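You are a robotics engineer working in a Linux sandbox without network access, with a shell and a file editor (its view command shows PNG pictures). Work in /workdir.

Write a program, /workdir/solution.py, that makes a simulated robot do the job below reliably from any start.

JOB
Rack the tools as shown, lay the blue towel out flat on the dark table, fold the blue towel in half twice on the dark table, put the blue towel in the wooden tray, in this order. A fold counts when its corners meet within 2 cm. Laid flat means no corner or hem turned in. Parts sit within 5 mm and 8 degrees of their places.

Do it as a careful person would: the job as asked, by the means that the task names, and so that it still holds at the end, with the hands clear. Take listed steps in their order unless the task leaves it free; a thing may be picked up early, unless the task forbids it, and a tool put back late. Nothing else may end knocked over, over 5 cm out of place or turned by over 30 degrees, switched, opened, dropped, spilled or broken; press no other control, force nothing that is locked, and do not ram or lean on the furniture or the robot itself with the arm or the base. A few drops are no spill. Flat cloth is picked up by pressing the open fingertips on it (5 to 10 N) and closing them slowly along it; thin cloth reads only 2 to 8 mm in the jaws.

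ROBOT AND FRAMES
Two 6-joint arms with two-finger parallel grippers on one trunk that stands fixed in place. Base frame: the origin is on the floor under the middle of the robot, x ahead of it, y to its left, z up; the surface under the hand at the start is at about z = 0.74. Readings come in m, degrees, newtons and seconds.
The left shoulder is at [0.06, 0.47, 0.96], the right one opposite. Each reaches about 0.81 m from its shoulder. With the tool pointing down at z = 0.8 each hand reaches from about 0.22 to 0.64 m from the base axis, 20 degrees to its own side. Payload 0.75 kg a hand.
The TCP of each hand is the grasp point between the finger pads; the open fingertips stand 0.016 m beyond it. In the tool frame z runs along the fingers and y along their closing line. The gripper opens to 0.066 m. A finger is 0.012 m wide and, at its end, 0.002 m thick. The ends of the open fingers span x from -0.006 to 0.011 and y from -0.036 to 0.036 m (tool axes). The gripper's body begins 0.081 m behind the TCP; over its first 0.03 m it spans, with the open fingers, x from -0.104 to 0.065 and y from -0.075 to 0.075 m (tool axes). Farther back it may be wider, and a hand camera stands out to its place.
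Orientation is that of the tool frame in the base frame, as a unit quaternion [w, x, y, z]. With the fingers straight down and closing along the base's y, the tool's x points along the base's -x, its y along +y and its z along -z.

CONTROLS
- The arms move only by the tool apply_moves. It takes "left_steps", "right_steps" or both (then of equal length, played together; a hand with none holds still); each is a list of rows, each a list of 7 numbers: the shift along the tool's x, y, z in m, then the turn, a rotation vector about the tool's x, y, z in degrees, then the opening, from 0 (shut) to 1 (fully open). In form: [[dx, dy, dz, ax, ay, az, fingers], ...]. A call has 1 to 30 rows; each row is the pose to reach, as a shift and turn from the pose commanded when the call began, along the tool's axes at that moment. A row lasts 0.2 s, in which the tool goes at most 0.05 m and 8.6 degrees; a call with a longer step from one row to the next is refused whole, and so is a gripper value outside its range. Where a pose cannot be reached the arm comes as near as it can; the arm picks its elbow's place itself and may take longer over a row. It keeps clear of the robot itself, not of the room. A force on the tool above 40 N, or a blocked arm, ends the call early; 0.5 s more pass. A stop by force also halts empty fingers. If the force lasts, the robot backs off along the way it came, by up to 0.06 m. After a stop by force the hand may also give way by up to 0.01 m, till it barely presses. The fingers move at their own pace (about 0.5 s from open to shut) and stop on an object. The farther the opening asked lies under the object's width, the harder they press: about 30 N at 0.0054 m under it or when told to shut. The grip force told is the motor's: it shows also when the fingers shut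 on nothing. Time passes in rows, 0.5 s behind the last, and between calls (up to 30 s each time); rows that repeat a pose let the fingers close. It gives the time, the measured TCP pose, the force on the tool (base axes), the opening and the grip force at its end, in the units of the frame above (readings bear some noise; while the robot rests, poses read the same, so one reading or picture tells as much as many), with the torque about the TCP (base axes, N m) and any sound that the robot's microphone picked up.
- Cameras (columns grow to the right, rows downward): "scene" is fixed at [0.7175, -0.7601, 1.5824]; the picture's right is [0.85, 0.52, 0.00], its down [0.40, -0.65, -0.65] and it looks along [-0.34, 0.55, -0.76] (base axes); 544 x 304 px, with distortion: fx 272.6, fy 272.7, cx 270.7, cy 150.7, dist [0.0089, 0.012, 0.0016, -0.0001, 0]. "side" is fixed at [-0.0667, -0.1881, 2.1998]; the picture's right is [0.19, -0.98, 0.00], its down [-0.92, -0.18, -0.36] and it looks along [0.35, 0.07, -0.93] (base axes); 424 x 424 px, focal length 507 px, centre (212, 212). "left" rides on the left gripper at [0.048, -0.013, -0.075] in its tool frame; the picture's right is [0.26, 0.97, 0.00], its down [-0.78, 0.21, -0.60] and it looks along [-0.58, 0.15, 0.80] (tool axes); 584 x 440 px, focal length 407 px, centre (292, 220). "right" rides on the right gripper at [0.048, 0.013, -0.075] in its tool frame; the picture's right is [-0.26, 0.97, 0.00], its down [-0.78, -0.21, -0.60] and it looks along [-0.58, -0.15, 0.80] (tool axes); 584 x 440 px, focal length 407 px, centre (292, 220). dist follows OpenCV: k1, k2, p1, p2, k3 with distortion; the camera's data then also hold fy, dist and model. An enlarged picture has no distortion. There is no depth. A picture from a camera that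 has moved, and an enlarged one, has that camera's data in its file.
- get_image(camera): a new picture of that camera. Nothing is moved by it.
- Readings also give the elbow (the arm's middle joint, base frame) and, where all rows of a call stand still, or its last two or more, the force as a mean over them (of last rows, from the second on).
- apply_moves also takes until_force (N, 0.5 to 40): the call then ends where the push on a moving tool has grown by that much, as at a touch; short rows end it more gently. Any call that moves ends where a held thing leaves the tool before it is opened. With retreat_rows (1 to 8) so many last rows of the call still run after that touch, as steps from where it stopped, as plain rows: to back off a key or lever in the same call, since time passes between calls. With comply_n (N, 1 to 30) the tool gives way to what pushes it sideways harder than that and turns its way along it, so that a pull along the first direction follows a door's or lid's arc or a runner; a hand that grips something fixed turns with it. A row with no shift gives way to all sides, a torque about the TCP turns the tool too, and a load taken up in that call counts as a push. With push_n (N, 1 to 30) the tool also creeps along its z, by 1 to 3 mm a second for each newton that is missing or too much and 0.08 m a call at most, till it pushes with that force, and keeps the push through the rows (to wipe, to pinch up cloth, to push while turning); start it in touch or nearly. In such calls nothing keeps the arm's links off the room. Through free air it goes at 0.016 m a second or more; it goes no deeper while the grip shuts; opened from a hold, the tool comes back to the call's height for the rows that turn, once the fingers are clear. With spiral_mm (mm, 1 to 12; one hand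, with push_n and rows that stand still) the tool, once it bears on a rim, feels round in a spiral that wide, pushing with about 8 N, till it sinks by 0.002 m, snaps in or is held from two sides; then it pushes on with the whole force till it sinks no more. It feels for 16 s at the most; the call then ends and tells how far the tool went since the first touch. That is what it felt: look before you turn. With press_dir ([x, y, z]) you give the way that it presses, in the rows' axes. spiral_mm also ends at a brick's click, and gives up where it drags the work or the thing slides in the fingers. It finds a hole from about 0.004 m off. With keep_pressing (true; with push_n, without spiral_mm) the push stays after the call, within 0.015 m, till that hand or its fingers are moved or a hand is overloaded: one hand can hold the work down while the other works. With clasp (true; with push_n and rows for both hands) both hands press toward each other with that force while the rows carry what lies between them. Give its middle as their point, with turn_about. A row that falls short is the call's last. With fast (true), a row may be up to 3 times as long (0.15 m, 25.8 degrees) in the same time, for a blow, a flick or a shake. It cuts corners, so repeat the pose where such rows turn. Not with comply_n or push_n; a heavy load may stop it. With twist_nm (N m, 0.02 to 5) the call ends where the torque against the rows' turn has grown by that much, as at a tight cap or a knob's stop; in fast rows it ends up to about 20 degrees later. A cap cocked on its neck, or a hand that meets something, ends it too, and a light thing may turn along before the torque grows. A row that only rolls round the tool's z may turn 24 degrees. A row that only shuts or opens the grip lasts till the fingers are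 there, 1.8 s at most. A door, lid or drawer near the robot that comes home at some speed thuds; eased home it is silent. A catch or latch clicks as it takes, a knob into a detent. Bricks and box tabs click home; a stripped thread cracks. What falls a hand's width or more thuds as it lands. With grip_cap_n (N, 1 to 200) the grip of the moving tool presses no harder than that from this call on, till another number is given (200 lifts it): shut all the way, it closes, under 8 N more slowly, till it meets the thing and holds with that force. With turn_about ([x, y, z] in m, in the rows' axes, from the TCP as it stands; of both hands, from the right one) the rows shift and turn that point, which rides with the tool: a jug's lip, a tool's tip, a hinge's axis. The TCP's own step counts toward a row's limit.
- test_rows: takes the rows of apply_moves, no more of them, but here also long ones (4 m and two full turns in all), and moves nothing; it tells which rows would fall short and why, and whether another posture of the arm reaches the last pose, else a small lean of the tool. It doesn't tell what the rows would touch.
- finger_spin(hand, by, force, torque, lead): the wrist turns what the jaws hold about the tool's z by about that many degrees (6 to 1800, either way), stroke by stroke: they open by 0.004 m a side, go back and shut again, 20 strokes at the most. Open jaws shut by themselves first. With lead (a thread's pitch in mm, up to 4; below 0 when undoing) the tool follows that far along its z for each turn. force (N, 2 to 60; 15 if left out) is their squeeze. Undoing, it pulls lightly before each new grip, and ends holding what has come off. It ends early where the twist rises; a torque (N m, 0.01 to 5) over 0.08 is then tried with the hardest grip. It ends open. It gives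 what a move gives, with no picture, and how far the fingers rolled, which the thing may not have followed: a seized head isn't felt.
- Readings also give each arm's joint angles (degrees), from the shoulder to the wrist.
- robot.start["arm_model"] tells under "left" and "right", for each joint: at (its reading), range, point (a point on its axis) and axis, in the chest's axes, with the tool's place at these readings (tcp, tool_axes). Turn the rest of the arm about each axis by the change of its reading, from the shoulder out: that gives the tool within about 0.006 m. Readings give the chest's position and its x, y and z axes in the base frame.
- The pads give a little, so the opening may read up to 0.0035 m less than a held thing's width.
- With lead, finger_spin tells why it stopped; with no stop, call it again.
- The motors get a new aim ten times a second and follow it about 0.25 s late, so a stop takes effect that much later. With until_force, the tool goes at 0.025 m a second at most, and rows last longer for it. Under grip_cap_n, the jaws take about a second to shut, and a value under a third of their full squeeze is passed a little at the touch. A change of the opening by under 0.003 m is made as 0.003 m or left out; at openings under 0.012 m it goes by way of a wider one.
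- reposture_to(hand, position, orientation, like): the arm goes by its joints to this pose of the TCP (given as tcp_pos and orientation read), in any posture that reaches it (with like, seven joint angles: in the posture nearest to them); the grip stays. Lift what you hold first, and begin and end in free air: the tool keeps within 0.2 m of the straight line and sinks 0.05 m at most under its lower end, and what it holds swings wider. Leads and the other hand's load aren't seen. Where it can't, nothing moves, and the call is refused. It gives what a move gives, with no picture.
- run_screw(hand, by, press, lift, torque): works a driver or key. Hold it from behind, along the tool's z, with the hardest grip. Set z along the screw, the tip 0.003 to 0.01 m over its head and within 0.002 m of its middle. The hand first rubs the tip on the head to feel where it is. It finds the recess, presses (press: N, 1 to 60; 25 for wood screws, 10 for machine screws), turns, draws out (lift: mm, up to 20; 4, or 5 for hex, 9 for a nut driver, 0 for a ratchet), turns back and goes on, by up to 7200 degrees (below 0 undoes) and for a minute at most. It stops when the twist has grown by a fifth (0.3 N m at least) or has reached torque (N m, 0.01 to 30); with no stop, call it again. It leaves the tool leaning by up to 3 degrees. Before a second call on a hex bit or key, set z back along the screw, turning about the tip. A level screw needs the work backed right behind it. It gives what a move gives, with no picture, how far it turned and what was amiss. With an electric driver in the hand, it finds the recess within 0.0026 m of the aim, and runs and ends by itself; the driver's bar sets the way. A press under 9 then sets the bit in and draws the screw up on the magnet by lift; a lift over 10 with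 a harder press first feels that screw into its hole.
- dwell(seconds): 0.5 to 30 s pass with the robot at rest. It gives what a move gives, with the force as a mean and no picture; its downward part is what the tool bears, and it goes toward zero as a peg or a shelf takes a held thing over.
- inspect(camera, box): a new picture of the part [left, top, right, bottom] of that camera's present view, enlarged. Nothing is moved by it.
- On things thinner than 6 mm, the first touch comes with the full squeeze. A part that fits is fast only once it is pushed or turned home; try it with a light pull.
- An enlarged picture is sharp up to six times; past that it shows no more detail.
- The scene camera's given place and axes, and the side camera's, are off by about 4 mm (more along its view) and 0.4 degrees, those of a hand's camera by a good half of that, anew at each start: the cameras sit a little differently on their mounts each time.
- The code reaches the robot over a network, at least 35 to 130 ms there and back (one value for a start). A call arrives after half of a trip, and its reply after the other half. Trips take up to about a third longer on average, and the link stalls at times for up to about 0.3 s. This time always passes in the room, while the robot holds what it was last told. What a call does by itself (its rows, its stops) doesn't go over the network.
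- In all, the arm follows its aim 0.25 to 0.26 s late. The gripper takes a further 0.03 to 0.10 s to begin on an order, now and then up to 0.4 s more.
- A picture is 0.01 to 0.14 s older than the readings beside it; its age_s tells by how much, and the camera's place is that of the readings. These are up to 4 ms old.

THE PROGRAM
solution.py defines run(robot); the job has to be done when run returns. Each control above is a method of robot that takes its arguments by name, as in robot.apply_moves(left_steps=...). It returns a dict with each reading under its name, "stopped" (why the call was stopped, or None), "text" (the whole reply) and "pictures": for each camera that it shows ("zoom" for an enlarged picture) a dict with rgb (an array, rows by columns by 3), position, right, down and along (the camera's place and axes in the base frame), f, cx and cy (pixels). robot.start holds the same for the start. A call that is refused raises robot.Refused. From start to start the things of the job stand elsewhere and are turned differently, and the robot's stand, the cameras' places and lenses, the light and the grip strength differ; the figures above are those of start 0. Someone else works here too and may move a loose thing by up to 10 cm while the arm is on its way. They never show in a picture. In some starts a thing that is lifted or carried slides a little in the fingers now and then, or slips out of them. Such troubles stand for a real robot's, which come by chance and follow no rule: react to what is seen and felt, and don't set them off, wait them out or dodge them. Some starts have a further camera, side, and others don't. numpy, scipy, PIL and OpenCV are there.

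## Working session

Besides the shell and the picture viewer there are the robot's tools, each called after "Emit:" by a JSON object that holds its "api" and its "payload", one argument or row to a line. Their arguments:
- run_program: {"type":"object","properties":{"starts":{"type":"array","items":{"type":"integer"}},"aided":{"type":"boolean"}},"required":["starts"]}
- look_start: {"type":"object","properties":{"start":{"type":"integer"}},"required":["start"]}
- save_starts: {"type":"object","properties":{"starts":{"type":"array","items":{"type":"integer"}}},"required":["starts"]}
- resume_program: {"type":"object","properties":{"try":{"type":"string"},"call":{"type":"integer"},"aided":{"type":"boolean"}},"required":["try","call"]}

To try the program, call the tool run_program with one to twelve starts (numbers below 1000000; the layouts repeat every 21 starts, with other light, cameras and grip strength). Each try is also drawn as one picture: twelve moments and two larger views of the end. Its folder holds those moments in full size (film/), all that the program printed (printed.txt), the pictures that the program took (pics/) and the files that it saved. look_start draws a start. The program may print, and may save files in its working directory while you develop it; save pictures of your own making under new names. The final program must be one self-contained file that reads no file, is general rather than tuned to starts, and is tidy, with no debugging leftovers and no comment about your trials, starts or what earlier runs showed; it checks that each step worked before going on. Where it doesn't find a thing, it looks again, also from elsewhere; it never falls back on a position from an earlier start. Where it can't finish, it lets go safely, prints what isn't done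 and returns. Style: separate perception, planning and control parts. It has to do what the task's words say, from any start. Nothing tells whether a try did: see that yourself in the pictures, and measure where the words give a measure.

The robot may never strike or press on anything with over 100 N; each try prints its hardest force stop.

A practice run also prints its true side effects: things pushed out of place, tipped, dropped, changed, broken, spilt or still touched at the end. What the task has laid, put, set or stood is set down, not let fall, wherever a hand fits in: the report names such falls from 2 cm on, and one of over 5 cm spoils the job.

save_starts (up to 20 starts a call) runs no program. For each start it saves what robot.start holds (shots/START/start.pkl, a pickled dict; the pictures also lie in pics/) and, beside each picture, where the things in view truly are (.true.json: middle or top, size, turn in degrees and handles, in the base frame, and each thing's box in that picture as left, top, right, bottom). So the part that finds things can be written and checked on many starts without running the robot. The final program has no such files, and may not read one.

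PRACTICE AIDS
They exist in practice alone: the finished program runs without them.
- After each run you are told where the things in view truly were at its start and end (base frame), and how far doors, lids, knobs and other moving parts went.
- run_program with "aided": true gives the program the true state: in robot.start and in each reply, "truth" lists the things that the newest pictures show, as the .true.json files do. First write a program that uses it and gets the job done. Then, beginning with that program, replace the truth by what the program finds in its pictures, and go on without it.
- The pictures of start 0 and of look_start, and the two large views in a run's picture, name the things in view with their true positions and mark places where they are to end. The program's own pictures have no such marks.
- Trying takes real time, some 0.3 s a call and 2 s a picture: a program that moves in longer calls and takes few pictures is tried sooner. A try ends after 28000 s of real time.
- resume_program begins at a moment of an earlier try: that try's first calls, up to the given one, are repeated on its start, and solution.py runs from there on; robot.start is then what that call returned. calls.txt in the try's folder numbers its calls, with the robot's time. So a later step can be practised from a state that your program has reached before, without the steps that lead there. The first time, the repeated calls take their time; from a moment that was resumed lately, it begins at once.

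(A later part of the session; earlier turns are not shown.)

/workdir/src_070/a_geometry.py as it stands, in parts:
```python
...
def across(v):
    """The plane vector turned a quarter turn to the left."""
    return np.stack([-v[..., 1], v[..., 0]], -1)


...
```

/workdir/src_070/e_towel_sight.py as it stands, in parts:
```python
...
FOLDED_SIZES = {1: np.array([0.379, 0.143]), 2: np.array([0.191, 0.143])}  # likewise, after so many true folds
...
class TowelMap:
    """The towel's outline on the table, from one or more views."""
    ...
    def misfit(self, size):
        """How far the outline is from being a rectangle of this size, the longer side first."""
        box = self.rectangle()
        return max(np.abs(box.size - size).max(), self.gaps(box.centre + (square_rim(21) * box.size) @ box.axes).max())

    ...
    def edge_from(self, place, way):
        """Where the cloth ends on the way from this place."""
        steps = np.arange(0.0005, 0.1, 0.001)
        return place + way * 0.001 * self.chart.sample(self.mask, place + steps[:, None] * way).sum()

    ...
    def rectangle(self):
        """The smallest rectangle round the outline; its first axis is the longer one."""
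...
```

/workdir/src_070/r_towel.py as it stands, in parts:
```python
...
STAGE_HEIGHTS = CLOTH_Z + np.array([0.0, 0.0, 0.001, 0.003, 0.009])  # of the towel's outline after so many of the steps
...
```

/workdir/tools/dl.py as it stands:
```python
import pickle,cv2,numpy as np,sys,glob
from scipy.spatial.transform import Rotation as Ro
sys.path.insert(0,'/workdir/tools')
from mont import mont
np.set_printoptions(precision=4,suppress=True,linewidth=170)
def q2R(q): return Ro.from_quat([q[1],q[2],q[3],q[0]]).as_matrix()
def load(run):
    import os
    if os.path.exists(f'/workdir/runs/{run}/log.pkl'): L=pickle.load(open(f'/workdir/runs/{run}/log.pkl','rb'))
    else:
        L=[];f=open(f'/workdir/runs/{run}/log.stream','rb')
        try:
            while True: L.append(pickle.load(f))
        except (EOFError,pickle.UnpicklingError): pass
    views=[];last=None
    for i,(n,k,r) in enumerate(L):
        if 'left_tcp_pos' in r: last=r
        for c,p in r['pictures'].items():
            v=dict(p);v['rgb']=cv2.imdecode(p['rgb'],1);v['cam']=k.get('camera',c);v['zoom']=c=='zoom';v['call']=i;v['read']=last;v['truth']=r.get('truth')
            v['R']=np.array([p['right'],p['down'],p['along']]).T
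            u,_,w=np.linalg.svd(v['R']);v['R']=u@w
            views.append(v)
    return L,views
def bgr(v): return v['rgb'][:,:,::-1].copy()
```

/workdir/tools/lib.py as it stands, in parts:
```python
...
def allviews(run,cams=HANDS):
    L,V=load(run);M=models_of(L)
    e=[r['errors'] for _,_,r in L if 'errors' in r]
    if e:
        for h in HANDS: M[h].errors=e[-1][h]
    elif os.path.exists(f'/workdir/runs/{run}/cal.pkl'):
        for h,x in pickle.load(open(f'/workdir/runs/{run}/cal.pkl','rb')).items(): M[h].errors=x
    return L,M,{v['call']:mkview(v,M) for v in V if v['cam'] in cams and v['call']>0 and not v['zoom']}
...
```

```bash
cd /workdir; cat src/d_thing_sight.py src/c_things.py
```

```text
# ======================================================================================
# Perception: finding the rigid things
# ======================================================================================

Sighting = namedtuple("Sighting", "pose fit")


def standing(place, yaw=0.0):
    return Pose(at_height(place, TABLE_Z), turn(2, yaw))


def edge_field(image):
    """The edges of a colour image with even contrast, as the cosine and sine of twice their normal's angle."""
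    dx, dy = (cv2.Sobel(image, cv2.CV_32F, *order) / 8.0 for order in ((1, 0), (0, 1)))
    field = np.dstack([(dx * dx - dy * dy).sum(-1), 2.0 * (dx * dy).sum(-1)])
    return field / (cv2.GaussianBlur(np.hypot(field[..., 0], field[..., 1]), (0, 0), 1.5) + 0.03)[..., None]


def normal_code(tangents):
    """What the edge field holds on an edge that runs this way."""
    x, y = np.moveaxis(unit(tangents), -1, 0)
    return np.stack([y * y - x * x, -2.0 * x * y], -1)


def soft_picture(view, sigma):
    return cv2.GaussianBlur(np.sqrt(view.rgb.astype(np.float32) + 8.0), (0, 0), sigma)


def edge_pyramid(view):
    if view.edges is None:
        view.edges = [edge_field(soft_picture(view, 0.8)) * view.clear[..., None]]
        for _ in range(4):
            view.edges.append(cv2.pyrDown(view.edges[-1]))
    return view.edges


def hide_edges_of(view, other):
    """Mark as blocked in the view what shows as an edge in the other, taken from the same place."""
    view.clear, view.edges = view.clear * (1.0 - np.minimum(length(edge_pyramid(other)[0]), 1.0)).astype(np.float32), None


def edge_support(shape, poses, view):
    """How well the view shows the contour at each of these poses, which are much alike: a sum, and the number of its points."""
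    edges = shape.contour((view.pose.p - poses.p[0]) @ poses.R[0])
    points = poses.p[0] + edges[:, :3] @ poses.R[0].T
    seen = view.sees(points)
    if seen.sum() < 8:
        return np.zeros(len(poses.p)), 0
    pixels = view.project(poses.p[:, None] + edges[seen, :3] @ np.swapaxes(poses.R, 1, 2))[0]
    code = normal_code(view.project(points[seen] + 1e-4 * edges[seen, 3:] @ poses.R[0].T)[0] - pixels[0])
    level = int(np.clip(np.log2(length(pixels - pixels[0]).mean() + 1e-6) - 0.5, 0, 4))
    return (view.sample(edge_pyramid(view)[level], pixels / 2 ** level) * code).sum((1, 2)), seen.sum()


def fit_of(shape, pose, views):
    """About 1 if all of the contour that is in view shows at this pose, about 0 if the thing is not there."""
    total, count = np.sum([[s[0], n] for view in views for s, n in [edge_support(shape, Pose(pose.p[None], pose.R[None]), view)]], 0)
    return total / (count + 20.0)


def align(shape, pose, views, spread, about=None):
    """The pose nearby at which the shape fits the views best.

    spread tells how far it may be shifted along and turned about the axes of a frame, by default the thing's own.
    """
    about, spread = about or pose, np.array(spread, float)
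    random = np.random.default_rng(0)
    mean, covariance = np.zeros(6), np.eye(6)

    def moved(steps):
        R = about.R @ from_rotvec(steps[..., 3:] * spread[3:]) @ about.R.T
        return Pose(about.p + (steps[..., :3] * spread[:3]) @ about.R.T + R @ (pose.p - about.p), R @ pose.R)

    for _ in range(5 + 3 * np.count_nonzero(spread)):
        steps = np.vstack([mean, random.multivariate_normal(mean, covariance, 40 * np.count_nonzero(spread))]) * (spread > 0)
        sums, counts = zip(*(edge_support(shape, moved(steps), view) for view in views))
        best = steps[np.argsort(0.002 * (steps ** 2).sum(1) - np.sum(sums, 0) / (sum(counts) + 20.0))[:len(steps) // 6]]
        covariance = 0.25 * covariance + 0.75 * (best - mean).T @ (best - mean) / len(best)
        mean = best.mean(0)
    found = Pose(moved(mean).p, nearest_rotation(moved(mean).R))
    return max((Sighting(choice, fit_of(shape, choice, views)) for choice in (found, pose)), key=lambda sighting: sighting.fit)


def align_standing(shape, pose, views, shift=0.003):
    return align(shape, pose, views, (shift, shift, 0.0, 0.0, 0.0, 500.0 * shift * np.sign(np.ptp(shape.yaws))))


def align_end(shape, pose, view, top):
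    """Where the top or the foot of a standing thing shows in a close view, which may itself be some millimetres off."""
    end = Slice(shape, shape.height - 0.04, shape.height) if top else Slice(shape, 0.0, 0.022)
    return align_standing(end, align(end, pose, [view], (0.004, 0.004, 0.0, 0.0, 0.0, 0.0)).pose, [view], 0.001)


def level_field(views, chart, z):
    """The edges that the views agree on at this height, on the chart."""
    total, weight = np.zeros(chart.shape + (2,), np.float32), np.full(chart.shape, 0.7, np.float32)
    for view in views:
        seen = cv2.erode(view.coverage(chart, z, 0.35).astype(np.uint8), disc(2))
        if seen.any():
            blur = max(0.4 * chart.step * view.K[0, 0] / (view.pose.p[2] - z), 0.6)
            total += edge_field(view.flatten(soft_picture(view, blur), chart, z)) * seen[..., None]
            weight += seen
    return cv2.GaussianBlur(total / weight[..., None], (0, 0), 0.8)


def red_spots(views, chart, z):
    """From 0 to 1: how much each cell looks like a small spot that is redder than wood or copper."""
    total, weight = np.zeros(chart.shape, np.float32), np.full(chart.shape, 0.3, np.float32)
    for view in views:
        red, green, blue = np.moveaxis(soft_picture(view, 1.0) ** 2, -1, 0)
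        tint, seen = view.flatten((red - green - 1.2 * np.abs(green - blue)) / red, chart, z), view.coverage(chart, z, 0.35)
        total += seen * np.clip(8.0 * (tint - np.maximum(masked_blur(tint, seen, 0.01 / chart.step), 0.0)), 0.0, 1.0)
        weight += seen
    return cv2.GaussianBlur(total / weight, (0, 0), 0.002 / chart.step)


def redness(views, point):
    """From 0 to 1: how plainly a red spot shows at the point."""
    chart = Chart.around(point, 0.03, 0.002)
    return min(red_spots(views, chart, point[2])[13:-13, 13:-13].max() / 0.35, 1.0)


def likely_places(shape, views, chart, allowed, count):
    """The poses on the allowed cells of the chart where the shape's level edges show best."""
    edges = shape.level_edges
    half = int(shape.reach / chart.step) + 2
    wide = Chart(chart.low - half * chart.step, chart.place(np.array(chart.shape) - 1 + half), chart.step)
    fields = {z: level_field(views, wide, TABLE_Z + z) for z in np.unique(edges[:, 2])}
    red = None if shape.red_spot is None else red_spots(views, wide, TABLE_Z + shape.red_spot[2])
    best, best_yaw = np.full((2,) + chart.shape, -1.0, np.float32)
    for yaw in np.arange(shape.yaws[0], shape.yaws[1] + 1e-6, np.degrees(2.0 * chart.step / shape.reach)):
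        R = turn(2, yaw)[:2, :2]
        cells, code = np.round(edges[:, :2] @ R.T / chart.step).astype(int) + half, normal_code((edges[:, 3:5] @ R.T)[:, ::-1])
        score = np.zeros(chart.shape, np.float32)
        for z, field in fields.items():
            kernel = np.zeros((2 * half + 1,) * 2 + (2,), np.float32)
            np.add.at(kernel, tuple(cells[edges[:, 2] == z].T), code[edges[:, 2] == z])
            score += cv2.matchTemplate(field, kernel, cv2.TM_CCORR)
        if red is not None:
            row, column = np.round(R @ shape.red_spot[:2] / chart.step).astype(int) + half
            score *= red[row:row + chart.shape[0], column:column + chart.shape[1]]
        best_yaw[score > best] = yaw
        best = np.maximum(best, score)
    best *= allowed
    peaks = np.argwhere((best == ndimage.maximum_filter(best, int(0.02 / chart.step))) & (best > 0.4 * best.max()))
    peaks = sorted(peaks, key=lambda cell: -best[tuple(cell)])[:count]
    return [standing(chart.place(cell), best_yaw[tuple(cell)]) for cell in peaks]


def nearest_views(shape, pose, views, count=5):
    """The views that show the most of a thing at this pose from the nearest."""
    points = pose.p + shape.edges[::3, :3] @ pose.R.T
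    return sorted(views, key=lambda view: -view.sees(points).mean() / length(view.pose.p - pose.p))[:count]


def find(shape, views, low, high, taken):
    """The best sighting of a thing that stands between these corners and off the solids that are taken; or None."""
    chart = Chart(low, high, max(0.0015, shape.reach / 45))
    places = chart.places()
    allowed = np.all([np.ones(chart.shape, bool)] + [solid.ground_distance(places) > 0.008 + 0.014 * (shape.red_spot is not None) for solid in taken], 0)
    sightings = [align_standing(shape, pose, nearest_views(shape, pose, views)) for pose in likely_places(shape, views, chart, allowed, 3)]
    if shape.red_spot is not None:
        sightings = [Sighting(pose, fit * redness(views, pose.p + pose.R @ shape.red_spot)) for pose, fit in sightings]
    return max(sightings, key=lambda sighting: sighting.fit, default=None)


def align_held(shape, held, pivot, view, slide):
    """How a thing lies in the fingers, in the tool frame, if it may have slid about so far from there and swung about its pivot."""
    grip = within(view.tool, Pose(held.p + held.R @ pivot, np.eye(3)))
    found = align(shape, within(view.tool, held), [view], (slide, 0.0, slide, 0.0, 1500.0 * slide, 0.0), grip)
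    return Sighting(relative(view.tool, found.pose), found.fit)


def free_width(views):
    """How far to the left the table is seen to run before a wall rises from it."""
    chart = Chart((0.27, 0.55), (0.85, 0.95), 0.004)
    seen = np.any([view.coverage(chart, sine=0.35) for view in views], 0).sum(0)
    ends = (level_field(views, chart, TABLE_Z)[..., 0].sum(0) > 0.1 * (seen + 20)) | (seen < 5)
    return chart.place((0, np.argmax(np.append(ends, True))))[1] - 0.008


def outline_of(shape, pose):
    return pose.p + shape.edges[:, :3] @ pose.R.T


def solids_of(shape, pose):
    yaw = bearing(pose.R[:, 0])
    return [Solid(pose.p + pose.R @ (x, y, 0.0), pose.p[2] + top, (a, b), yaw, radius) for x, y, a, b, radius, top in shape.blocks]


# ======================================================================================
# Perception: what the rigid things look like
# ======================================================================================

def line(a, b, spacing=0.005):
    """Points along a straight edge, each followed by the edge's direction."""
    a, b = np.array(a, float), np.array(b, float)
    count = max(int(length(b - a) / spacing), 1)
    return np.hstack([a + (np.arange(count)[:, None] + 0.5) / count * (b - a), np.tile(unit(b - a), (count, 1))])


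def oval(centre, radii, spacing=0.003):
    """Points round a level ellipse, each followed by its direction there."""
    spokes = direction(np.linspace(0.0, 360.0, max(int(2 * np.pi * np.mean(radii) / spacing), 12), endpoint=False))
    return np.hstack([centre + at_height(spokes * radii, 0.0), at_height(unit(across(spokes) * radii), 0.0)])


def frame(half, z, spacing=0.005):
    """The four edges of a level rectangle round the origin."""
    corners = at_height(np.array([[1, 1], [-1, 1], [-1, -1], [1, -1]]) * half, z)
    return np.vstack([line(a, b, spacing) for a, b in zip(corners, np.roll(corners, 1, 0))])


class Shape:
    """A thing's edges in its own frame, whose origin is under its middle on the table.

    It fills the blocks (x, y, half length, half width, rounding, height) and may stand at any yaw within the range.
    """

    def __init__(self, edges, blocks, yaws=(0.0, 360.0), red_spot=None):
        self.edges, self.blocks, self.yaws, self.red_spot = edges, blocks, yaws, red_spot
        self.level_edges = edges[np.abs(edges[:, 5]) < 1e-6]
        self.reach = length(edges[:, :2]).max()
        self.height = max(block[5] for block in blocks)

    def contour(self, eye):
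        return self.edges


class TurnedShape(Shape):
    """A thing that is round about its upright axis. Its profile (radius, height) runs from the foot upward."""

    def __init__(self, profile, lid_rings=()):
        self.profile = np.array(profile)
        rising = self.profile[:np.argmax(self.profile[:, 1]) + 1]
        self.levels = np.linspace(0.0, rising[-1, 1], 40)
        self.radii = np.interp(self.levels, rising[:, 1], rising[:, 0])
        self.radius, self.foot_radius = self.profile[:, 0].max(), self.profile[0, 0]
        self.normals = -across(unit(np.diff(self.profile, axis=0, prepend=[[0.0, 0.0]])))
        self.rings = [oval((0.0, 0.0, z), (r, r)) for r, z in self.profile[:-1]]
        self.lid = [oval((0.0, 0.0, rising[-1, 1]), (r, r)) for r in lid_rings]
        blocks = [(0.0, 0.0, 0.0, 0.0, r, z) for n, (r, z) in enumerate(rising) if r >= rising[n:, 0].max()]
        super().__init__(np.vstack(self.rings + self.lid), blocks, yaws=(0.0, 0.0))

    def radius_at(self, z):
        return np.interp(z, self.levels, self.radii)

    def contour(self, eye):
        """The outline and the sharp rims that show from this place."""
        parts = list(self.lid)
        for ring, start, end, before, normal in zip(self.rings, self.profile, self.profile[1:], self.normals, self.normals[1:]):
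            outward = ring[:, :2] @ eye[:2] / start[0] - start[0]
            facing = [n[0] * outward + n[1] * (eye[2] - start[1]) > 0 for n in (before, normal)]
            parts.append(ring[facing[0] | facing[1] if before @ normal < 0.75 else facing[0] != facing[1]])
            lever, grazing = normal[0] * length(eye[:2]), normal @ start - normal[1] * eye[2]
            if abs(grazing) < lever:
                for side in (-1.0, 1.0):
                    spoke = direction(bearing(eye) + side * np.degrees(np.arccos(grazing / lever)))
                    parts.append(line(at_height(start[0] * spoke, start[1]), at_height(end[0] * spoke, end[1]), 0.003))
        edges = np.vstack(parts)
        points = edges[:, None, :3]
        share = (self.levels - points[..., 2]) / (eye[2] - points[..., 2] + 1e-9)
        sights = points[..., :2] + share[..., None] * (eye[:2] - points[..., :2])
        return edges[~((share > 0.003) & (share < 1.0) & (length(sights) < self.radii - 0.0008) & (points[..., 2] < self.height)).any(1)]


class Slice:
    """What lies between two heights of a shape."""

    def __init__(self, shape, low, high):
        self.shape, self.low, self.high, self.yaws = shape, low, high, shape.yaws

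    def contour(self, eye):
        edges = self.shape.contour(eye)
        return edges[(self.low <= edges[:, 2]) & (edges[:, 2] <= self.high)]


STAND_HALF, STAND_TOP, HOLE_FLOOR = np.array([0.100, 0.048]), 0.032, 0.008
HOLES = {"shaker": (-0.062, 0.012, 0.0276), "jigger": (0.012, 0.012, 0.0202), "muddler": (0.072, 0.012, 0.0162)}
FORKS, FORK_Y, FORK_SADDLE, FORK_TOP = (-0.045, 0.035), -0.036, 0.044, 0.053
REST_TOP, SHAFT_THICKNESS, SHAFT_WIDTH = 0.016, 0.003, 0.006
SHAFT_Z = REST_TOP + SHAFT_THICKNESS / 2
KNOB = np.array([-0.086, 0.0, SHAFT_Z])

TRAY_INSIDE = np.array([0.238, 0.188])

SHAPES = {
    "stand": Shape(np.vstack([frame(STAND_HALF, STAND_TOP)] + [oval((x, y, STAND_TOP), (r, r)) for x, y, r in HOLES.values()]),
                   [(0.0, 0.0, *STAND_HALF, 0.0, STAND_TOP)] + [(x, FORK_Y, 0.004, 0.010, 0.0, FORK_TOP) for x in FORKS]),
    "shaker": TurnedShape([(0.0244, 0.0), (0.0302, 0.098), (0.0288, 0.098), (0.0287, 0.096)]),
    "strainer": TurnedShape([(0.0317, 0.0), (0.0317, 0.011), (0.0282, 0.020), (0.023, 0.029), (0.0154, 0.0334), (0.0154, 0.048), (0.0, 0.048)],
                            lid_rings=(0.0083, 0.0112)),
    "jigger": TurnedShape([(0.0187, 0.0), (0.012, 0.031), (0.0218, 0.073), (0.0207, 0.073), (0.0203, 0.071)]),
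    "muddler": TurnedShape([(0.0141, 0.0009), (0.015, 0.003), (0.0147, 0.035), (0.0093, 0.084), (0.0126, 0.140), (0.0112, 0.147), (0.006, 0.152), (0.0, 0.152)]),
    "spoon": Shape(np.vstack([line((-0.079, y, REST_TOP + 0.0025), (0.061, y, REST_TOP + 0.0025)) for y in (-0.003, 0.003)]
                             + [oval(KNOB, (0.0076, 0.0058), 0.0015), oval((0.0775, 0.0, SHAFT_Z), (0.017, 0.012), 0.002)]),
                   [(0.0, 0.0, 0.094, 0.013, 0.0, 0.023)], red_spot=KNOB),
    "cap": TurnedShape([(0.0174, 0.0), (0.0174, 0.0185), (0.0151, 0.0228), (0.0, 0.0228)]),
    "leaflet": Shape(np.vstack([line((-0.21, y, z), (0.21, y, z), 0.01) for y, z in ((-0.096, 0.002), (0.0, 0.265))]
                               + [line((x, -0.096, 0.002), (x, 0.0, 0.265), 0.01) for x in (-0.21, 0.21)]),
                     [(0.0, 0.0, 0.215, 0.098 - 0.36 * z, 0.0, z + 0.033) for z in np.arange(8) * 0.033], yaws=(-150.0, -30.0)),
    "tray": Shape(np.vstack([frame((0.125, 0.100), 0.030, 0.008), frame((0.119, 0.094), 0.030, 0.008)]),
                  [wall for s in (-1, 1) for wall in ((0.122 * s, 0.0, 0.003, 0.100, 0.0, 0.030), (0.0, 0.097 * s, 0.125, 0.003, 0.0, 0.030))],
                  yaws=(0.0, 180.0)),
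}
```

```bash
cd /workdir; cat src/i_rack_plan.py; sed -n 60,190p runs/070_start118/o.txt | grep -v "^$" | cut -c1-170 | sed -n 48,128p
```

```text
# ======================================================================================
# Planning: taking and placing the tools
# ======================================================================================

# How a part is held: its pivot (own frame) lies on the tool's z, so far beyond the TCP, the first choice being the safer.
# It may turn about the free axis.
# It ends on its support, with its origin so high over that one's, after going down by the depth from where it first fits in.
Part = namedtuple("Part", "pivot beyond width free_axis support height depth clicks")
PARTS = {  # in the leaflet's order
    "shaker": Part((0.0, 0.0, 0.093), (-0.004, 0.004), 0.060, 2, "stand", HOLE_FLOOR, STAND_TOP - HOLE_FLOOR, False),
    "strainer": Part((0.0, 0.0, 0.0425), (0.009,), 0.031, 2, "shaker", 0.090, 0.008, True),
    "cap": Part((0.0, 0.0, 0.0135), (0.009,), 0.035, 2, "strainer", 0.0345, 0.0135, True),
    "jigger": Part((0.0, 0.0, 0.069), (0.0, 0.011), 0.043, 2, "stand", HOLE_FLOOR, STAND_TOP - HOLE_FLOOR, False),
    "muddler": Part((0.0, 0.0, 0.137), (0.0,), 0.025, 2, "stand", HOLE_FLOOR, STAND_TOP - HOLE_FLOOR, False),
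    "spoon": Part((0.004, 0.0, SHAFT_Z), (0.011,), SHAFT_WIDTH, 0, "stand", FORK_SADDLE - REST_TOP, FORK_TOP - FORK_SADDLE, False),
}
STACK = ("stand", "shaker", "strainer", "cap")
HOVER = 0.045
PICK_SPARE = 0.009  # between each open finger and the part
IMPOSSIBLE = 1000.0  # a cost

Move = namedtuple("Move", "hand held spin cost")


def seat_of(name, poses):
    """Where the part is to end, given where its support is."""
    part = PARTS[name]
    support = poses[part.support]
    place = HOLES[name][:2] if name in HOLES else (0.0, FORK_Y if name == "spoon" else 0.0)
    return within(support, Pose(at_height(place, part.height), np.eye(3)))


def opening_for(name, spare):
    return min(PARTS[name].width + 2 * spare, MAX_OPENING)


def tool_for(name, pose, held, spin):
    """The tool pose at which the part, held so, has this pose but for the spin about its free axis."""
    part = PARTS[name]
    R = pose.R @ turn(part.free_axis, spin) @ held.R.T
    return Pose(pose.p + pose.R @ part.pivot - R @ (held.p + held.R @ part.pivot), R)


def load_of(name, held):
    """Balls in the tool frame that cover the held part."""
    shape = SHAPES[name]
    if PARTS[name].free_axis == 2:
        balls = np.array([(0.0, 0.0, z, shape.radius_at(z) + 0.003) for z in np.linspace(0.008, shape.height - 0.008, 6)])
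    else:
        balls = np.array([(x, 0.0, SHAFT_Z, 0.012) for x in np.linspace(-0.085, 0.085, 9)])
    return np.column_stack([held.p + balls[:, :3] @ held.R.T, balls[:, 3]])


def ways_to_hold(name):
    """Poses that the part may have in the tool frame, each with a cost."""
    part = PARTS[name]
    for (rank, beyond), tilt, flip in product(enumerate(part.beyond), np.arange(-24.0, 55.0, 6.0), (0.0,) if part.free_axis == 2 else (0.0, 180.0)):
        R = attitude(flip, tilt).T
        yield Pose(beyond * UP - R @ part.pivot, R), abs(tilt) / 20 + 2.0 * rank


def best_spin(planner, name, pose, held, spare):
    """The spin at which the hand has most room and ease at the pose and over it, and its cost."""
    spins = np.arange(-180.0, 180.0, 7.5) if PARTS[name].free_axis == 2 else np.arange(-15.0, 16.0, 3.0)
    tools = tool_for(name, pose, held, spins)
    heights = np.linspace(0.0, HOVER + 0.005, 3)[:, None, None]
    q, ease = planner.usable(Pose(tools.p + heights * UP, np.broadcast_to(tools.R, (3,) + tools.R.shape)))
    gap = planner.clearance(q, opening_for(name, spare), below(name), touch_table=True, other=False, loaded=False).min(0)
    ease, bend = ease.min(0), planner.model.bend(q).min(0)
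    cost = (np.maximum(0.018 - gap, 0.0) / 0.008) ** 2 + (np.maximum(50.0 - bend, 0.0) / 15) ** 2
    cost += 0.15 * np.maximum(12.0 - ease, 0.0) + np.abs(q[0, :, 5]) / 200 + (spins / 10) ** 2 * (PARTS[name].free_axis != 2)
    lack = np.maximum(1000.0 * (0.002 - gap), -ease)
    cost += np.where(lack > 0.0, IMPOSSIBLE * (1.0 + lack), 0.0)
    return spins[np.argmin(cost)], cost.min()


def below(name):
    """The part and what it is stacked on: the hand comes close to these by design."""
    return STACK[1:STACK.index(name) + 1] if name in STACK else (name,)


def placing_spin(planner, name, seat, held):
    return best_spin(planner, name, seat, held, 0.005)


def plan_move(planners, name, start, seat):
    """The best way for one hand to bring the part from its start to the seat; None if there is none."""
    moves = []
    for (hand, planner), (held, cost) in product(planners.items(), ways_to_hold(name)):
        placing = placing_spin(planner, name, seat, held)[1]
        if placing < IMPOSSIBLE:
            spin, picking = best_spin(planner, name, start, held, PICK_SPARE)
            moves.append(Move(hand, held, spin, cost + placing + picking))
    return min((move for move in moves if move.cost < IMPOSSIBLE), key=lambda move: move.cost, default=None)


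[150 182s]    ! {'heard': 'snap'}
[150 182s]   miss [ 0.5 -0.9 -1.5] [-0.2 -0.3  0. ] F [ 1. -1. 12.] push 3
[151 183s]   miss [ 0.6 -0.9 -1.4] [-0.4 -0.4  0. ] F [ 1. -1.  9.] eased
[152 183s] in -1.4 True [0. 0.] foot 0.872 tilt 0/0
[155 188s] check 1.00 [ 0.4 -0.5  0. ] est-true [-4.1 -6.7 -0.1] tilt 0.0/0 SEAT [2.2 1.8] foot 0.872 tilt 0
[155 188s] == RACK jigger left 0.0 11.4 tilt 54
[156 191s]    ! {'left hand out of reach, approached as far as the arm can': "row 9 (row 9: the arm can't take that pose from this posture; short by 0.032 m and 5.0 degre
[157 191s] sight jigger 0.0 [-0.0006  0.0002  0.    ]
[157 191s] SLIP ~~~~~~~~~~^^^^^^^^^^^^^^^^^^^^^^^^^^^^^^^^^^^ 0.0612 {'name': 'copper jigger', 'centre': [0.409, 0.472, 0.776], 'size': [0.044, 0.044, 0.073], 'yaw': 153.
[162 198s] seek jigger (np.float64(1.03), array([0.4084, 0.4676, 0.74  ]))
[162 198s] == RACK jigger left 0.0 11.4 tilt 54
[164 202s] sight jigger 0.8 [0.8133 0.9635 0.    ]
[166 203s] sight jigger 1.09 [-0.7163 -0.5751  0.    ]
[167 204s]   miss [ 0.8 -0.6  0.3] [ 0.2 -0.2  0.2] F [-2.  0.  3.] 
[168 206s]   miss [ 0.4  0.1 -0. ] [0.2 0.2 0.1] F [-3. -1.  3.] 
[169 206s]   miss [ 0.8  0.6 10.8] [-0.1 -0.2 -0.1] F [-1. -0.  3.] push 0
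[170 207s]   miss [0.4 0.4 5.6] [-0.2  0.1  0.2] F [-1.  1.  3.] push 0
[171 208s]   miss [-0.3  0.  -0.3] [-0.2  0.1  0.1] F [-3. -0.  3.] push 0
[174 211s] gripped 0.0411 fit 0.40 [-1.6  0.   0.6] est-true [-3.5 -1.8 -0.5] tilt 0.0/3
[176 213s] held 0.40 0.36 0.38
[178 218s] held 0.40 0.49 0.97 [ 0.2 -0.  -1.3] [0. 1. 0.] est-true [-10.4  -9.1  -2.3] tilt 2.2/2
[178 218s] stand 0.00 0 [-0.  0.  0.] est-true [-3.8 -6.9  0.5] tilt 0.0/0
[180 219s] stand 0.00 0 [-0.  0.  0.] est-true [-3.8 -6.9  0.5] tilt 0.0/0
[181 220s]   miss [ 1.3 -0.9  2. ] [-0.3 -0.1 -0.1] F [ 1. -1.  0.] 
[182 221s]   miss [-0.3  0.4  0.3] [-0.2  0.1 -0.1] F [ 1. -3.  1.] 
[183 221s] above [1.4 5.6] foot 0.779 tilt 1
[184 222s]   miss [ 0.6 -0.  21.9] [ 0.2  0.1 -0. ] F [-6.  8.  0.] push 0
[185 224s]    ! {'stopped': 'stopped in row 2 (left hand): the held thing left the tool; the commanded pose is now the measured one'}
[185 224s]   miss [-0.1  0.2 17.1] [ 0.1 -0.1 -0.1] F [-1.  2.  0.] push 0
[186 224s] in 17.1 False [-15.4  18.4] foot 0.772 tilt 2
[187 226s] SLIP ~~~~~~~~~~~~~~~^^^^^^^^^^^^^^^^^^^^^^ 0.0 {'name': 'copper jigger', 'centre': [0.606, 0.133, 0.808], 'size': [0.044, 0.044, 0.073], 'yaw': 110.0, 'tilt': 
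[192 233s] seek jigger (np.float64(0.36), array([0.6932, 0.0956, 0.74  ]))
[192 233s] seek jigger (np.float64(0.36), array([0.6933, 0.0956, 0.74  ]))
[194 238s] seek jigger (np.float64(0.23), array([0.6028, 0.2983, 0.74  ]))
[194 238s] seek jigger (np.float64(0.36), array([0.6933, 0.0956, 0.74  ]))
[196 242s] seek jigger (np.float64(0.14), array([0.4693, 0.5712, 0.74  ]))
[196 242s] seek jigger (np.float64(0.36), array([0.6933, 0.0956, 0.74  ]))
[198 246s] seek jigger (np.float64(0.65), array([0.6783, 0.0213, 0.74  ]))
[202 254s] seek jigger (np.float64(0.09), array([0.6936, 0.0928, 0.74  ]))
[202 254s] seek jigger (np.float64(0.2), array([0.6226, 0.1815, 0.74  ]))
[204 259s] seek jigger (np.float64(0.28), array([0.6391, 0.281 , 0.74  ]))
[204 259s] seek jigger (np.float64(0.2), array([0.6226, 0.1815, 0.74  ]))
[206 263s] seek jigger (np.float64(0.14), array([0.4691, 0.5715, 0.74  ]))
[206 263s] seek jigger (np.float64(0.2), array([0.6226, 0.1815, 0.74  ]))
[208 267s] seek jigger (np.float64(0.68), array([0.6787, 0.0209, 0.74  ]))
[212 274s] seek jigger (np.float64(0.09), array([0.6939, 0.0926, 0.74  ]))
[212 274s] seek jigger (np.float64(0.19), array([0.6203, 0.1824, 0.74  ]))
[214 279s] seek jigger (np.float64(0.27), array([0.6382, 0.2813, 0.74  ]))
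[214 279s] seek jigger (np.float64(0.19), array([0.6203, 0.1824, 0.74  ]))
[216 283s] seek jigger (np.float64(0.21), array([0.6812, 0.3382, 0.74  ]))
[216 283s] seek jigger (np.float64(0.19), array([0.6203, 0.1824, 0.74  ]))
[218 288s] seek jigger (np.float64(0.7), array([0.6783, 0.0215, 0.74  ]))
[222 295s] seek jigger (np.float64(0.08), array([0.6941, 0.0926, 0.74  ]))
[222 295s] seek jigger (np.float64(0.19), array([0.6198, 0.1827, 0.74  ]))
[224 300s] seek jigger (np.float64(0.28), array([0.6023, 0.299 , 0.74  ]))
[224 300s] seek jigger (np.float64(0.2), array([0.6009, 0.344 , 0.74  ]))
[226 304s] seek jigger (np.float64(0.22), array([0.6706, 0.3444, 0.74  ]))
[226 304s] seek jigger (np.float64(0.19), array([0.6198, 0.1827, 0.74  ]))
[228 308s] seek jigger (np.float64(0.3), array([0.5054, 0.2124, 0.74  ]))
[228 308s] seek jigger (np.float64(0.3), array([0.5054, 0.2124, 0.74  ]))
[230 312s] seek jigger (np.float64(0.15), array([0.6174, 0.194 , 0.74  ]))
[230 312s] seek jigger (np.float64(0.14), array([0.4693, 0.5704, 0.74  ]))
[232 317s] seek jigger (np.float64(0.25), array([0.414 , 0.1818, 0.74  ]))
[232 317s] seek jigger (np.float64(0.14), array([0.4693, 0.5704, 0.74  ]))
[234 321s] seek jigger (np.float64(0.25), array([ 0.6883, -0.0707,  0.74  ]))
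[234 321s] seek jigger (np.float64(0.14), array([0.4693, 0.5704, 0.74  ]))
[236 326s] seek jigger (np.float64(0.15), array([0.2778, 0.5766, 0.74  ]))
[236 326s] seek jigger (np.float64(0.15), array([0.3781, 0.2359, 0.74  ]))
[238 330s] seek jigger (np.float64(0.13), array([0.4728, 0.5801, 0.74  ]))
[238 330s] seek jigger (np.float64(0.15), array([0.3781, 0.2359, 0.74  ]))
[240 335s] seek jigger (np.float64(0.27), array([0.4815, 0.1653, 0.74  ]))
[240 335s] seek jigger (np.float64(0.16), array([0.4335, 0.2447, 0.74  ]))
[242 340s] seek jigger (np.float64(0.18), array([0.4653, 0.2216, 0.74  ]))
[242 340s] seek jigger (np.float64(0.11), array([ 0.69  , -0.0707,  0.74  ]))
[244 345s] seek jigger (np.float64(0.23), array([0.3911, 0.2332, 0.74  ]))
[244 345s] seek jigger (np.float64(0.11), array([ 0.69  , -0.0707,  0.74  ]))
[246 349s] seek jigger (np.float64(0.26), array([ 0.688 , -0.0706,  0.74  ]))
[246 349s] seek jigger (np.float64(0.15), array([ 0.6884, -0.0704,  0.74  ]))
[246 349s] TROUBLE the jigger cannot be brought to its place ['_run_code', '<module>', 'run', 'main', 'rack']
[246 349s] FAIL jigger the jigger cannot be brought to its place
[247 354s] == RACK muddler left -97.5 3.5 tilt 48
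```

```bash
cd /workdir; cat tools/top.py; grep -n "class Solid" -A22 src/g_planning.py; ls runs | grep -E "^06[5-9]|^07" | cut -c1-3 | uniq -c; cat runs/06[6-9]*/o.txt runs/070*/o.txt | grep -c "STAGE [34]"
```

```text
import sys
from lib import *
# top.py cols step radius run:calls
cols=int(sys.argv[1]);step=float(sys.argv[2]);rad=float(sys.argv[3]);ims=[];lab=[]
for a in sys.argv[4:]:
    run,calls=a.split(':');L,M,V=allviews(run)
    for g in calls.split(','):
        if g[0]=='m':
            k=int([l for l in open('/workdir/runs/%s/o.txt'%run) if l.startswith('[%s '%g[1:]) and 'MAP' in l][0].split()[3]);vs=[V[c] for c in sorted(V) if c<=int(g[1:])][-k:]
        elif '-' in g: a,b=g.split('-');vs=[V[c] for c in range(int(a),int(b or 9999)+1) if c in V]
        else: vs=[V[int(c)] for c in g.split('+')]
        t=[tr(v,'blue towel') for v in vs if tr(v,'blue towel')];t=t[-1] if t else None
        ch=Chart.around(t['centre'] if t else TowelMap(vs).centre,rad,step);P=ch.places();best=np.zeros(ch.shape);im=np.zeros(ch.shape+(3,),np.uint8)
        for k,v in enumerate(vs):
            w=v.coverage(ch,.742,.4)/(.1+length(P-v.pose.p[:2]));m=w>best;im[m]=v.flatten(v.rgb,ch,.742)[m];best=np.maximum(best,w)
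        im=up(im)
        for k,p in enumerate(t['own_corners'] if t else []):
            q=tuple(int(x) for x in (np.array(ch.shape)-1-ch.cell(np.array(p)))[::-1]);cv2.circle(im,q,3,(0,0,255),1);cv2.putText(im,f'{k}:{(p[2]-.74)*1e3:.0f}',(q[0]+5,q[1]),0,.4,(0,0,255),1)
        ims.append(im);lab.append(f"{run.split('start')[1]}:{g}")
mont(ims,'/workdir/view/a.png',cols,1,lab)
5:class Solid:
6-    """An upright block with rounded edges; with no half sizes it is a cylinder."""
7-
8-    def __init__(self, centre, top, half=(0.0, 0.0), yaw=0.0, radius=0.0):
9-        self.centre, self.top, self.half = np.array(centre[:2], float), top, np.array(half)
10-        self.axes, self.radius = turn(2, yaw)[:2, :2], radius
11-
12-    def rim(self):
13-        return self.centre + (square_rim(9) * 2.0 * self.half) @ self.axes.T
14-
15-    def ground_distance(self, points):
16-        return box_distance((points[..., :2] - self.centre) @ self.axes, self.half) - self.radius
17-
18-    def distance(self, points):
19-        aside, above = self.ground_distance(points), points[..., 2] - self.top
20-        return np.hypot(np.maximum(aside, 0.0), np.maximum(above, 0.0)) + np.minimum(np.maximum(aside, above), 0.0)
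21-
22-
23-class Room:
24-    """The things that the arms have to keep clear of, by name."""
25-
26-    def __init__(self):
27-        self.solids = {"base plate": [Solid((0.0, 0.0), 0.835, (0.185, 0.61))]}
      1 065
      1 066
      1 067
     12 068
     12 069
     12 070
62
```

```bash
cd /workdir/tools; cat > trim.py <<'EOF'
from lib import *
import copy
def trimmed(t,way,by=0.02):
    box=t.rectangle();axis=box.axes[np.argmax(np.abs(box.axes@way))];axis=axis*np.sign(axis@way)
    half=np.ptp(t.outline@across(axis))/2
    start=box.centre+(np.ptp(t.outline@axis)/2-0.05)*axis
    end=np.median([t.edge_from(start+s*half*across(axis),axis)@axis for s in np.linspace(-.7,.7,7)])
    c=copy.copy(t);c.outline=t.outline-np.maximum(t.outline@axis-end+by,0)[:,None]*axis
    return c
out=[]
for run in sorted(glob.glob('/workdir/runs/0[67][089]_*')):
    run=os.path.basename(run)
    if run<'068': continue
    lines=open('/workdir/runs/%s/o.txt'%run).read().split('\n')
    idx=[i for i,l in enumerate(lines) if 'STAGE' in l and l.split()[3] in '34']
    if not idx: continue
    L,M,V=allviews(run)
    for i in idx:
        m=[l for l in lines[:i] if ' MAP ' in l][-1];n=int(m[1:].split()[0]);k=int(m.split()[3]);made=int(lines[i].split()[3])
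        vs=[V[c] for c in sorted(V) if c<=n][-k:];t=TowelMap(vs,STAGE_HEIGHTS[made])
        if not t.found: continue
        way=np.array([1.,0]) if made==3 else np.array([0,-1.])
        c=trimmed(t,way)
        size=FOLDED_SIZES[2]-[.02,0]
        print(run[:3],run[9:],n,made,lines[i].split()[4],'old',((t.rectangle().size-FOLDED_SIZES[2])*1e3).round(),round(t.misfit(FOLDED_SIZES[2])*1e3),'new',((c.rectangle().size-size)*1e3).round(),round(c.misfit(size)*1e3),lines[i][lines[i].index('D01'):],flush=True)
EOF
time python trim.py 2>&1 | tr -s ' ' | cut -c1-140
```

```text
068 101 628 3 3 old [8. 4.] 12 new [7. 4.] 12 D01 56 D23 7 D03 55 D12 5 max 60
068 101 660 3 0 old [16. -2.] 18 new [14. -2.] 18 D01 61 D23 14 D03 54 D12 5 max 66
068 102 509 3 3 old [8. 5.] 10 new [8. 5.] 10 D01 6 D23 6 D03 8 D12 4 max 9
068 102 544 4 4 old [-0. -1.] 19 new [-3. -1.] 13 D01 9 D23 8 D03 9 D12 8 max 12
068 103 616 3 0 old [37. 61.] 73 new [34. 61.] 67 D01 172 D23 118 D03 6 D12 57 max 172
068 104 662 3 3 old [9. 4.] 14 new [8. 4.] 14 D01 7 D23 11 D03 2 D12 5 max 12
068 104 695 3 3 old [10. 6.] 14 new [7. 6.] 14 D01 7 D23 20 D03 3 D12 13 max 20
068 104 726 3 3 old [4. 6.] 13 new [3. 6.] 13 D01 6 D23 28 D03 2 D12 22 max 28
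068 104 757 3 0 old [23. 24.] 35 new [10. 24.] 29 D01 7 D23 64 D03 4 D12 60 max 66
068 105 500 3 0 old [10. 12.] 20 new [ 8. 12.] 17 D01 15 D23 2 D03 12 D12 4 max 15
068 105 765 3 3 old [10. -0.] 10 new [ 8. -0.] 8 D01 18 D23 47 D03 7 D12 45 max 50
068 105 795 3 3 old [ 9. -1.] 9 new [ 6. -1.] 9 D01 21 D23 46 D03 7 D12 39 max 49
068 105 824 3 3 old [8. 0.] 11 new [7. 0.] 11 D01 22 D23 46 D03 6 D12 36 max 48
068 105 855 3 0 old [17. -2.] 17 new [ 9. -2.] 11 D01 48 D23 43 D03 3 D12 23 max 50
068 108 447 3 3 old [7. 3.] 10 new [6. 3.] 10 D01 99 D23 5 D03 3 D12 101 max 101
068 108 479 4 4 old [-1. -2.] 7 new [-2. -2.] 5 D01 26 D23 3 D03 4 D12 25 max 26
068 110 434 3 0 old [11. 6.] 14 new [11. 6.] 14 D01 97 D23 7 D03 101 D12 6 max 103
068 111 641 3 3 old [9. 1.] 12 new [8. 1.] 12 D01 7 D23 8 D03 12 D12 3 max 12
068 111 677 4 4 old [-1. -3.] 5 new [-2. -3.] 4 D01 3 D23 18 D03 17 D12 3 max 18
069 102 390 3 3 old [ 2. -2.] 8 new [ 1. -2.] 7 D01 4 D23 6 D03 5 D12 10 max 10
069 102 417 3 3 old [ 2. -3.] 8 new [-1. -3.] 5 D01 13 D23 6 D03 5 D12 6 max 13
069 102 445 3 3 old [ 4. -4.] 8 new [ 1. -4.] 5 D01 13 D23 6 D03 4 D12 6 max 13
069 102 471 3 3 old [ 4. -3.] 8 new [ 0. -3.] 7 D01 13 D23 6 D03 4 D12 6 max 13
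069 102 499 3 3 old [ 4. -3.] 8 new [ 0. -3.] 5 D01 13 D23 7 D03 4 D12 5 max 13
069 102 528 3 3 old [ 0. -5.] 10 new [-5. -5.] 7 D01 25 D23 7 D03 4 D12 16 max 25
069 105 261 3 3 old [14. 11.] 23 new [10. 11.] 23 D01 37 D23 13 D03 24 D12 2 max 37
069 105 287 3 3 old [ 8. 11.] 21 new [ 7. 11.] 21 D01 36 D23 12 D03 24 D12 2 max 36
069 105 315 3 3 old [10. 11.] 21 new [ 9. 11.] 21 D01 36 D23 12 D03 24 D12 2 max 36
069 105 342 3 3 old [14. 10.] 20 new [12. 10.] 20 D01 37 D23 26 D03 24 D12 3 max 38
069 105 370 3 3 old [19. 8.] 24 new [16. 8.] 24 D01 37 D23 26 D03 24 D12 4 max 39
069 105 396 3 3 old [14. 9.] 19 new [12. 9.] 19 D01 36 D23 27 D03 24 D12 4 max 38
069 105 423 3 3 old [19. 9.] 19 new [13. 9.] 19 D01 36 D23 35 D03 27 D12 5 max 40
069 105 449 3 3 old [14. 7.] 18 new [12. 7.] 18 D01 37 D23 33 D03 27 D12 5 max 40
069 105 477 3 3 old [16. 7.] 17 new [12. 7.] 17 D01 37 D23 33 D03 27 D12 5 max 40
069 105 504 3 3 old [19. 8.] 20 new [12. 8.] 20 D01 37 D23 45 D03 28 D12 6 max 45
069 105 532 3 3 old [17. 8.] 20 new [14. 8.] 20 D01 37 D23 44 D03 28 D12 5 max 45
069 105 560 3 3 old [16. 13.] 18 new [11. 13.] 18 D01 36 D23 44 D03 28 D12 5 max 44
069 105 586 3 3 old [20. 10.] 21 new [13. 10.] 17 D01 37 D23 47 D03 28 D12 6 max 47
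069 110 404 3 3 old [11. 7.] 11 new [10. 7.] 12 D01 14 D23 28 D03 9 D12 13 max 28
069 110 432 3 3 old [9. 7.] 17 new [8. 7.] 17 D01 14 D23 28 D03 9 D12 13 max 28
069 110 459 3 3 old [ 7. 17.] 25 new [-6. 17.] 25 D01 13 D23 64 D03 11 D12 52 max 65
069 110 489 3 3 old [ 4. 20.] 33 new [-1. 20.] 27 D01 13 D23 64 D03 11 D12 51 max 64
069 110 518 3 3 old [ 3. 22.] 30 new [-6. 16.] 29 D01 13 D23 64 D03 10 D12 52 max 65
070 113 516 3 3 old [3. 8.] 11 new [2. 8.] 11 D01 4 D23 16 D03 19 D12 7 max 23
070 113 551 4 4 old [-1. 1.] 7 new [-1. 1.] 5 D01 5 D23 6 D03 9 D12 5 max 10
070 114 516 3 3 old [12. 1.] 16 new [11. 1.] 16 D01 5 D23 19 D03 8 D12 16 max 19
070 114 549 4 4 old [-4. -2.] 8 new [-5. -2.] 8 D01 14 D23 12 D03 6 D12 21 max 21
070 115 555 3 3 old [9. 8.] 14 new [7. 8.] 12 D01 8 D23 11 D03 11 D12 5 max 16
070 115 582 3 3 old [2. 2.] 6 new [1. 2.] 6 D01 8 D23 11 D03 10 D12 5 max 16
070 115 615 4 4 old [2. 3.] 24 new [-3. 3.] 20 D01 37 D23 4 D03 23 D12 17 max 37
070 116 588 3 3 old [10. 9.] 16 new [8. 9.] 14 D01 9 D23 10 D03 15 D12 2 max 15
070 116 622 4 4 old [4. 2.] 12 new [3. 2.] 12 D01 14 D23 38 D03 29 D12 14 max 38
070 117 603 3 3 old [11. 7.] 13 new [8. 7.] 13 D01 12 D23 12 D03 16 D12 3 max 16
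070 117 636 4 4 old [10. 13.] 20 new [ 7. 13.] 19 D01 5 D23 44 D03 35 D12 8 max 44
070 120 445 3 0 old [19. 25.] 34 new [17. 25.] 34 D01 3 D23 31 D03 58 D12 30 max 60
070 120 656 3 3 old [10. 13.] 18 new [ 7. 13.] 17 D01 15 D23 6 D03 9 D12 1 max 15
070 120 691 4 0 old [10. 22.] 29 new [-2. 22.] 28 D01 53 D23 2 D03 51 D12 8 max 53
070 121 749 3 0 old [18. 1.] 18 new [9. 1.] 13 D01 12 D23 16 D03 4 D12 17 max 17
070 122 477 3 3 old [ 7. -1.] 17 new [ 7. -1.] 11 D01 10 D23 21 D03 20 D12 3 max 21
070 122 509 4 0 old [3. 4.] 26 new [-3. 4.] 9 D01 18 D23 2 D03 13 D12 4 max 18
real	0m31.062s
user	0m28.761s
sys	0m1.520s
```

```bash
cd /workdir/tools; sed -e "s/in '34'/in '2'/; s/way=np.array(\[1.,0\]) if made==3/way=np.array([1.,0]) if made==2/; s/FOLDED_SIZES\[2\]-\[.02,0\]/FOLDED_SIZES[1]-[0,.02]/; s/FOLDED_SIZES\[2\]/FOLDED_SIZES[1]/g" trim.py > trim1.py; time python trim1.py 2>&1 | tr -s ' ' | cut -c1-140; cat st2.py | head -30
```

```text
068 100 570 2 0 old [-1. 13.] 17 new [-1. 8.] 17 D01 3 D23 3 D03 373 D12 375 max 375
068 101 572 2 2 old [0. 8.] 14 new [0. 5.] 14 D01 3 D23 9 D03 370 D12 375 max 376
068 102 397 2 0 old [-2. 11.] 17 new [-2. 4.] 17 D01 4 D23 16 D03 369 D12 377 max 377
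068 102 470 2 2 old [-1. 2.] 8 new [-1. -3.] 8 D01 2 D23 16 D03 371 D12 378 max 379
068 103 578 2 2 old [3. 2.] 13 new [ 3. -3.] 13 D01 10 D23 24 D03 372 D12 374 max 384
068 104 457 2 0 old [ 3. 14.] 18 new [3. 7.] 18 D01 4 D23 5 D03 372 D12 373 max 373
068 104 625 2 2 old [2. 7.] 14 new [2. 0.] 14 D01 8 D23 3 D03 375 D12 370 max 375
068 105 459 2 2 old [-1. 8.] 14 new [-1. 6.] 14 D01 9 D23 3 D03 372 D12 373 max 375
068 105 725 2 2 old [0. 2.] 10 new [ 0. -0.] 10 D01 17 D23 5 D03 378 D12 366 max 378
068 106 472 2 0 old [-1. 14.] 19 new [-1. 8.] 19 D01 6 D23 5 D03 373 D12 374 max 377
068 107 512 2 2 old [0. 1.] 9 new [ 1. -1.] 9 D01 9 D23 2 D03 376 D12 371 max 376
068 107 554 2 0 old [-39. 5.] 39 new [-39. 0.] 39 D01 8 D23 11 D03 333 D12 320 max 333
068 108 410 2 2 old [1. 5.] 10 new [1. 0.] 10 D01 3 D23 6 D03 374 D12 375 max 377
068 109 455 2 0 old [-1. 10.] 15 new [-1. 5.] 15 D01 4 D23 4 D03 375 D12 375 max 377
068 110 395 2 2 old [0. 8.] 12 new [0. 5.] 12 D01 4 D23 3 D03 375 D12 374 max 376
068 111 427 2 0 old [ 1. 11.] 18 new [1. 6.] 18 D01 3 D23 16 D03 368 D12 375 max 377
068 111 599 2 2 old [2. 8.] 17 new [2. 4.] 17 D01 2 D23 7 D03 372 D12 378 max 378
069 100 482 2 2 old [1. 4.] 10 new [ 1. -1.] 10 D01 6 D23 6 D03 377 D12 374 max 377
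069 102 315 2 2 old [-2. 4.] 12 new [-2. -2.] 12 D01 5 D23 5 D03 374 D12 372 max 376
069 105 187 2 2 old [ 0. 13.] 17 new [0. 9.] 17 D01 20 D23 6 D03 373 D12 375 max 378
069 109 281 2 2 old [-9. 8.] 20 new [-9. 7.] 20 D01 19 D23 8 D03 364 D12 359 max 367
069 109 330 2 0 old [-58. 30.] 58 new [-58. 13.] 58 D01 13 D23 25 D03 285 D12 251 max 285
069 110 330 2 2 old [1. 3.] 11 new [ 1. -1.] 11 D01 5 D23 2 D03 373 D12 369 max 374
070 113 467 2 2 old [ 2. 14.] 20 new [2. 7.] 20 D01 2 D23 14 D03 369 D12 376 max 377
070 114 474 2 2 old [1. 2.] 8 new [ 1. -2.] 8 D01 6 D23 6 D03 372 D12 373 max 374
070 115 513 2 2 old [2. 6.] 11 new [2. 3.] 11 D01 6 D23 9 D03 372 D12 374 max 378
070 116 545 2 2 old [-1. 4.] 8 new [-1. -1.] 8 D01 3 D23 10 D03 370 D12 375 max 375
070 117 559 2 2 old [-1. 1.] 6 new [-1. -3.] 6 D01 3 D23 11 D03 371 D12 374 max 376
070 119 582 2 2 old [-1. 11.] 13 new [-1. 7.] 13 D01 6 D23 5 D03 375 D12 376 max 379
070 119 632 2 0 old [-63. 22.] 63 new [-63. 6.] 63 D01 7 D23 28 D03 257 D12 291 max 291
070 120 403 2 2 old [1. 6.] 11 new [ 1. -0.] 11 D01 6 D23 6 D03 373 D12 374 max 375
070 120 614 2 2 old [ 0. 11.] 14 new [0. 6.] 14 D01 5 D23 3 D03 376 D12 377 max 377
070 121 707 2 2 old [2. 4.] 10 new [2. 0.] 10 D01 10 D23 16 D03 373 D12 370 max 374
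070 122 437 2 2 old [-1. 4.] 9 new [-1. -1.] 9 D01 7 D23 6 D03 371 D12 373 max 377
070 123 503 2 2 old [-4. 3.] 9 new [-4. -2.] 9 D01 11 D23 34 D03 362 D12 374 max 374
070 123 551 2 0 old [-53. 7.] 53 new [-53. 0.] 53 D01 6 D23 29 D03 305 D12 320 max 320
import re,glob,numpy as np
np.set_printoptions(precision=0,suppress=True,linewidth=200)
A=[];B=[]
for d in sorted(glob.glob('/workdir/runs/06[89]_*')+glob.glob('/workdir/runs/070_*')):
    L=open(d+'/o.txt').read().split('\n');top=None;prev=None
    for i,l in enumerate(L):
        if ' MAP ' in l:
            c=re.findall(r'\[ *(-?\d+) +(-?\d+) +(\d+)\]',l)[-4:];c=np.array(c,float)
        m=re.search(r'STAGE (\d) (\d)',l)
        if not m or len(c)<4: continue
        if m.groups()==('2','2'):
            z=c[:,2];top=[0,3] if z[0]+z[3]>z[1]+z[2] else [1,2];bot=[1,2] if top==[0,3] else [0,3]
            s=c[top,0]-c[bot,0];A.append(s);strip=s
        elif m.group(1)=='3' and prev==('2','2'):
            o=top;i_=bot;o=sorted(o,key=lambda k:-c[k,2]);i_=[k^1 for k in o]
            side=np.sign(c[:,1].mean()-float(re.findall(r'-?\d+\.\d+',[x for x in L[:i] if 'edge' in x][-1])[1])*0-0) if 0 else 0
            far=[x for x in L[:i] if re.search(r'\] edge (left|right)',x)][-1].split()[3];sg=-1 if far=='left' else 1
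            q=c[[o[0],i_[0],i_[1],o[1]]][:,:2];q=(q-q[1:3].mean(0))*[1,sg]
            print(d[-12:],far,'strip top short',strip,'x',q[:,0],'out',q[:,1],'max',l.split()[-1]);B.append(q)
        prev=m.groups()
A=np.array(A);print('strip',np.median(A),A.std());B=np.array(B);print(np.median(B,0).T)
real	0m34.429s
user	0m33.200s
sys	0m1.201s
```

```bash
cd /workdir/tools; rm -f ../view/a.png; python top.py 5 0.0007 0.125 070_start115:m615 070_start116:m622 070_start117:m636 070_start120:m691 068_start108:m479 070_start113:m551 070_start114:m549 070_start122:m509 068_start102:m544 068_start111:m677 2>&1 | tail -3
```

```text
(no output)
```

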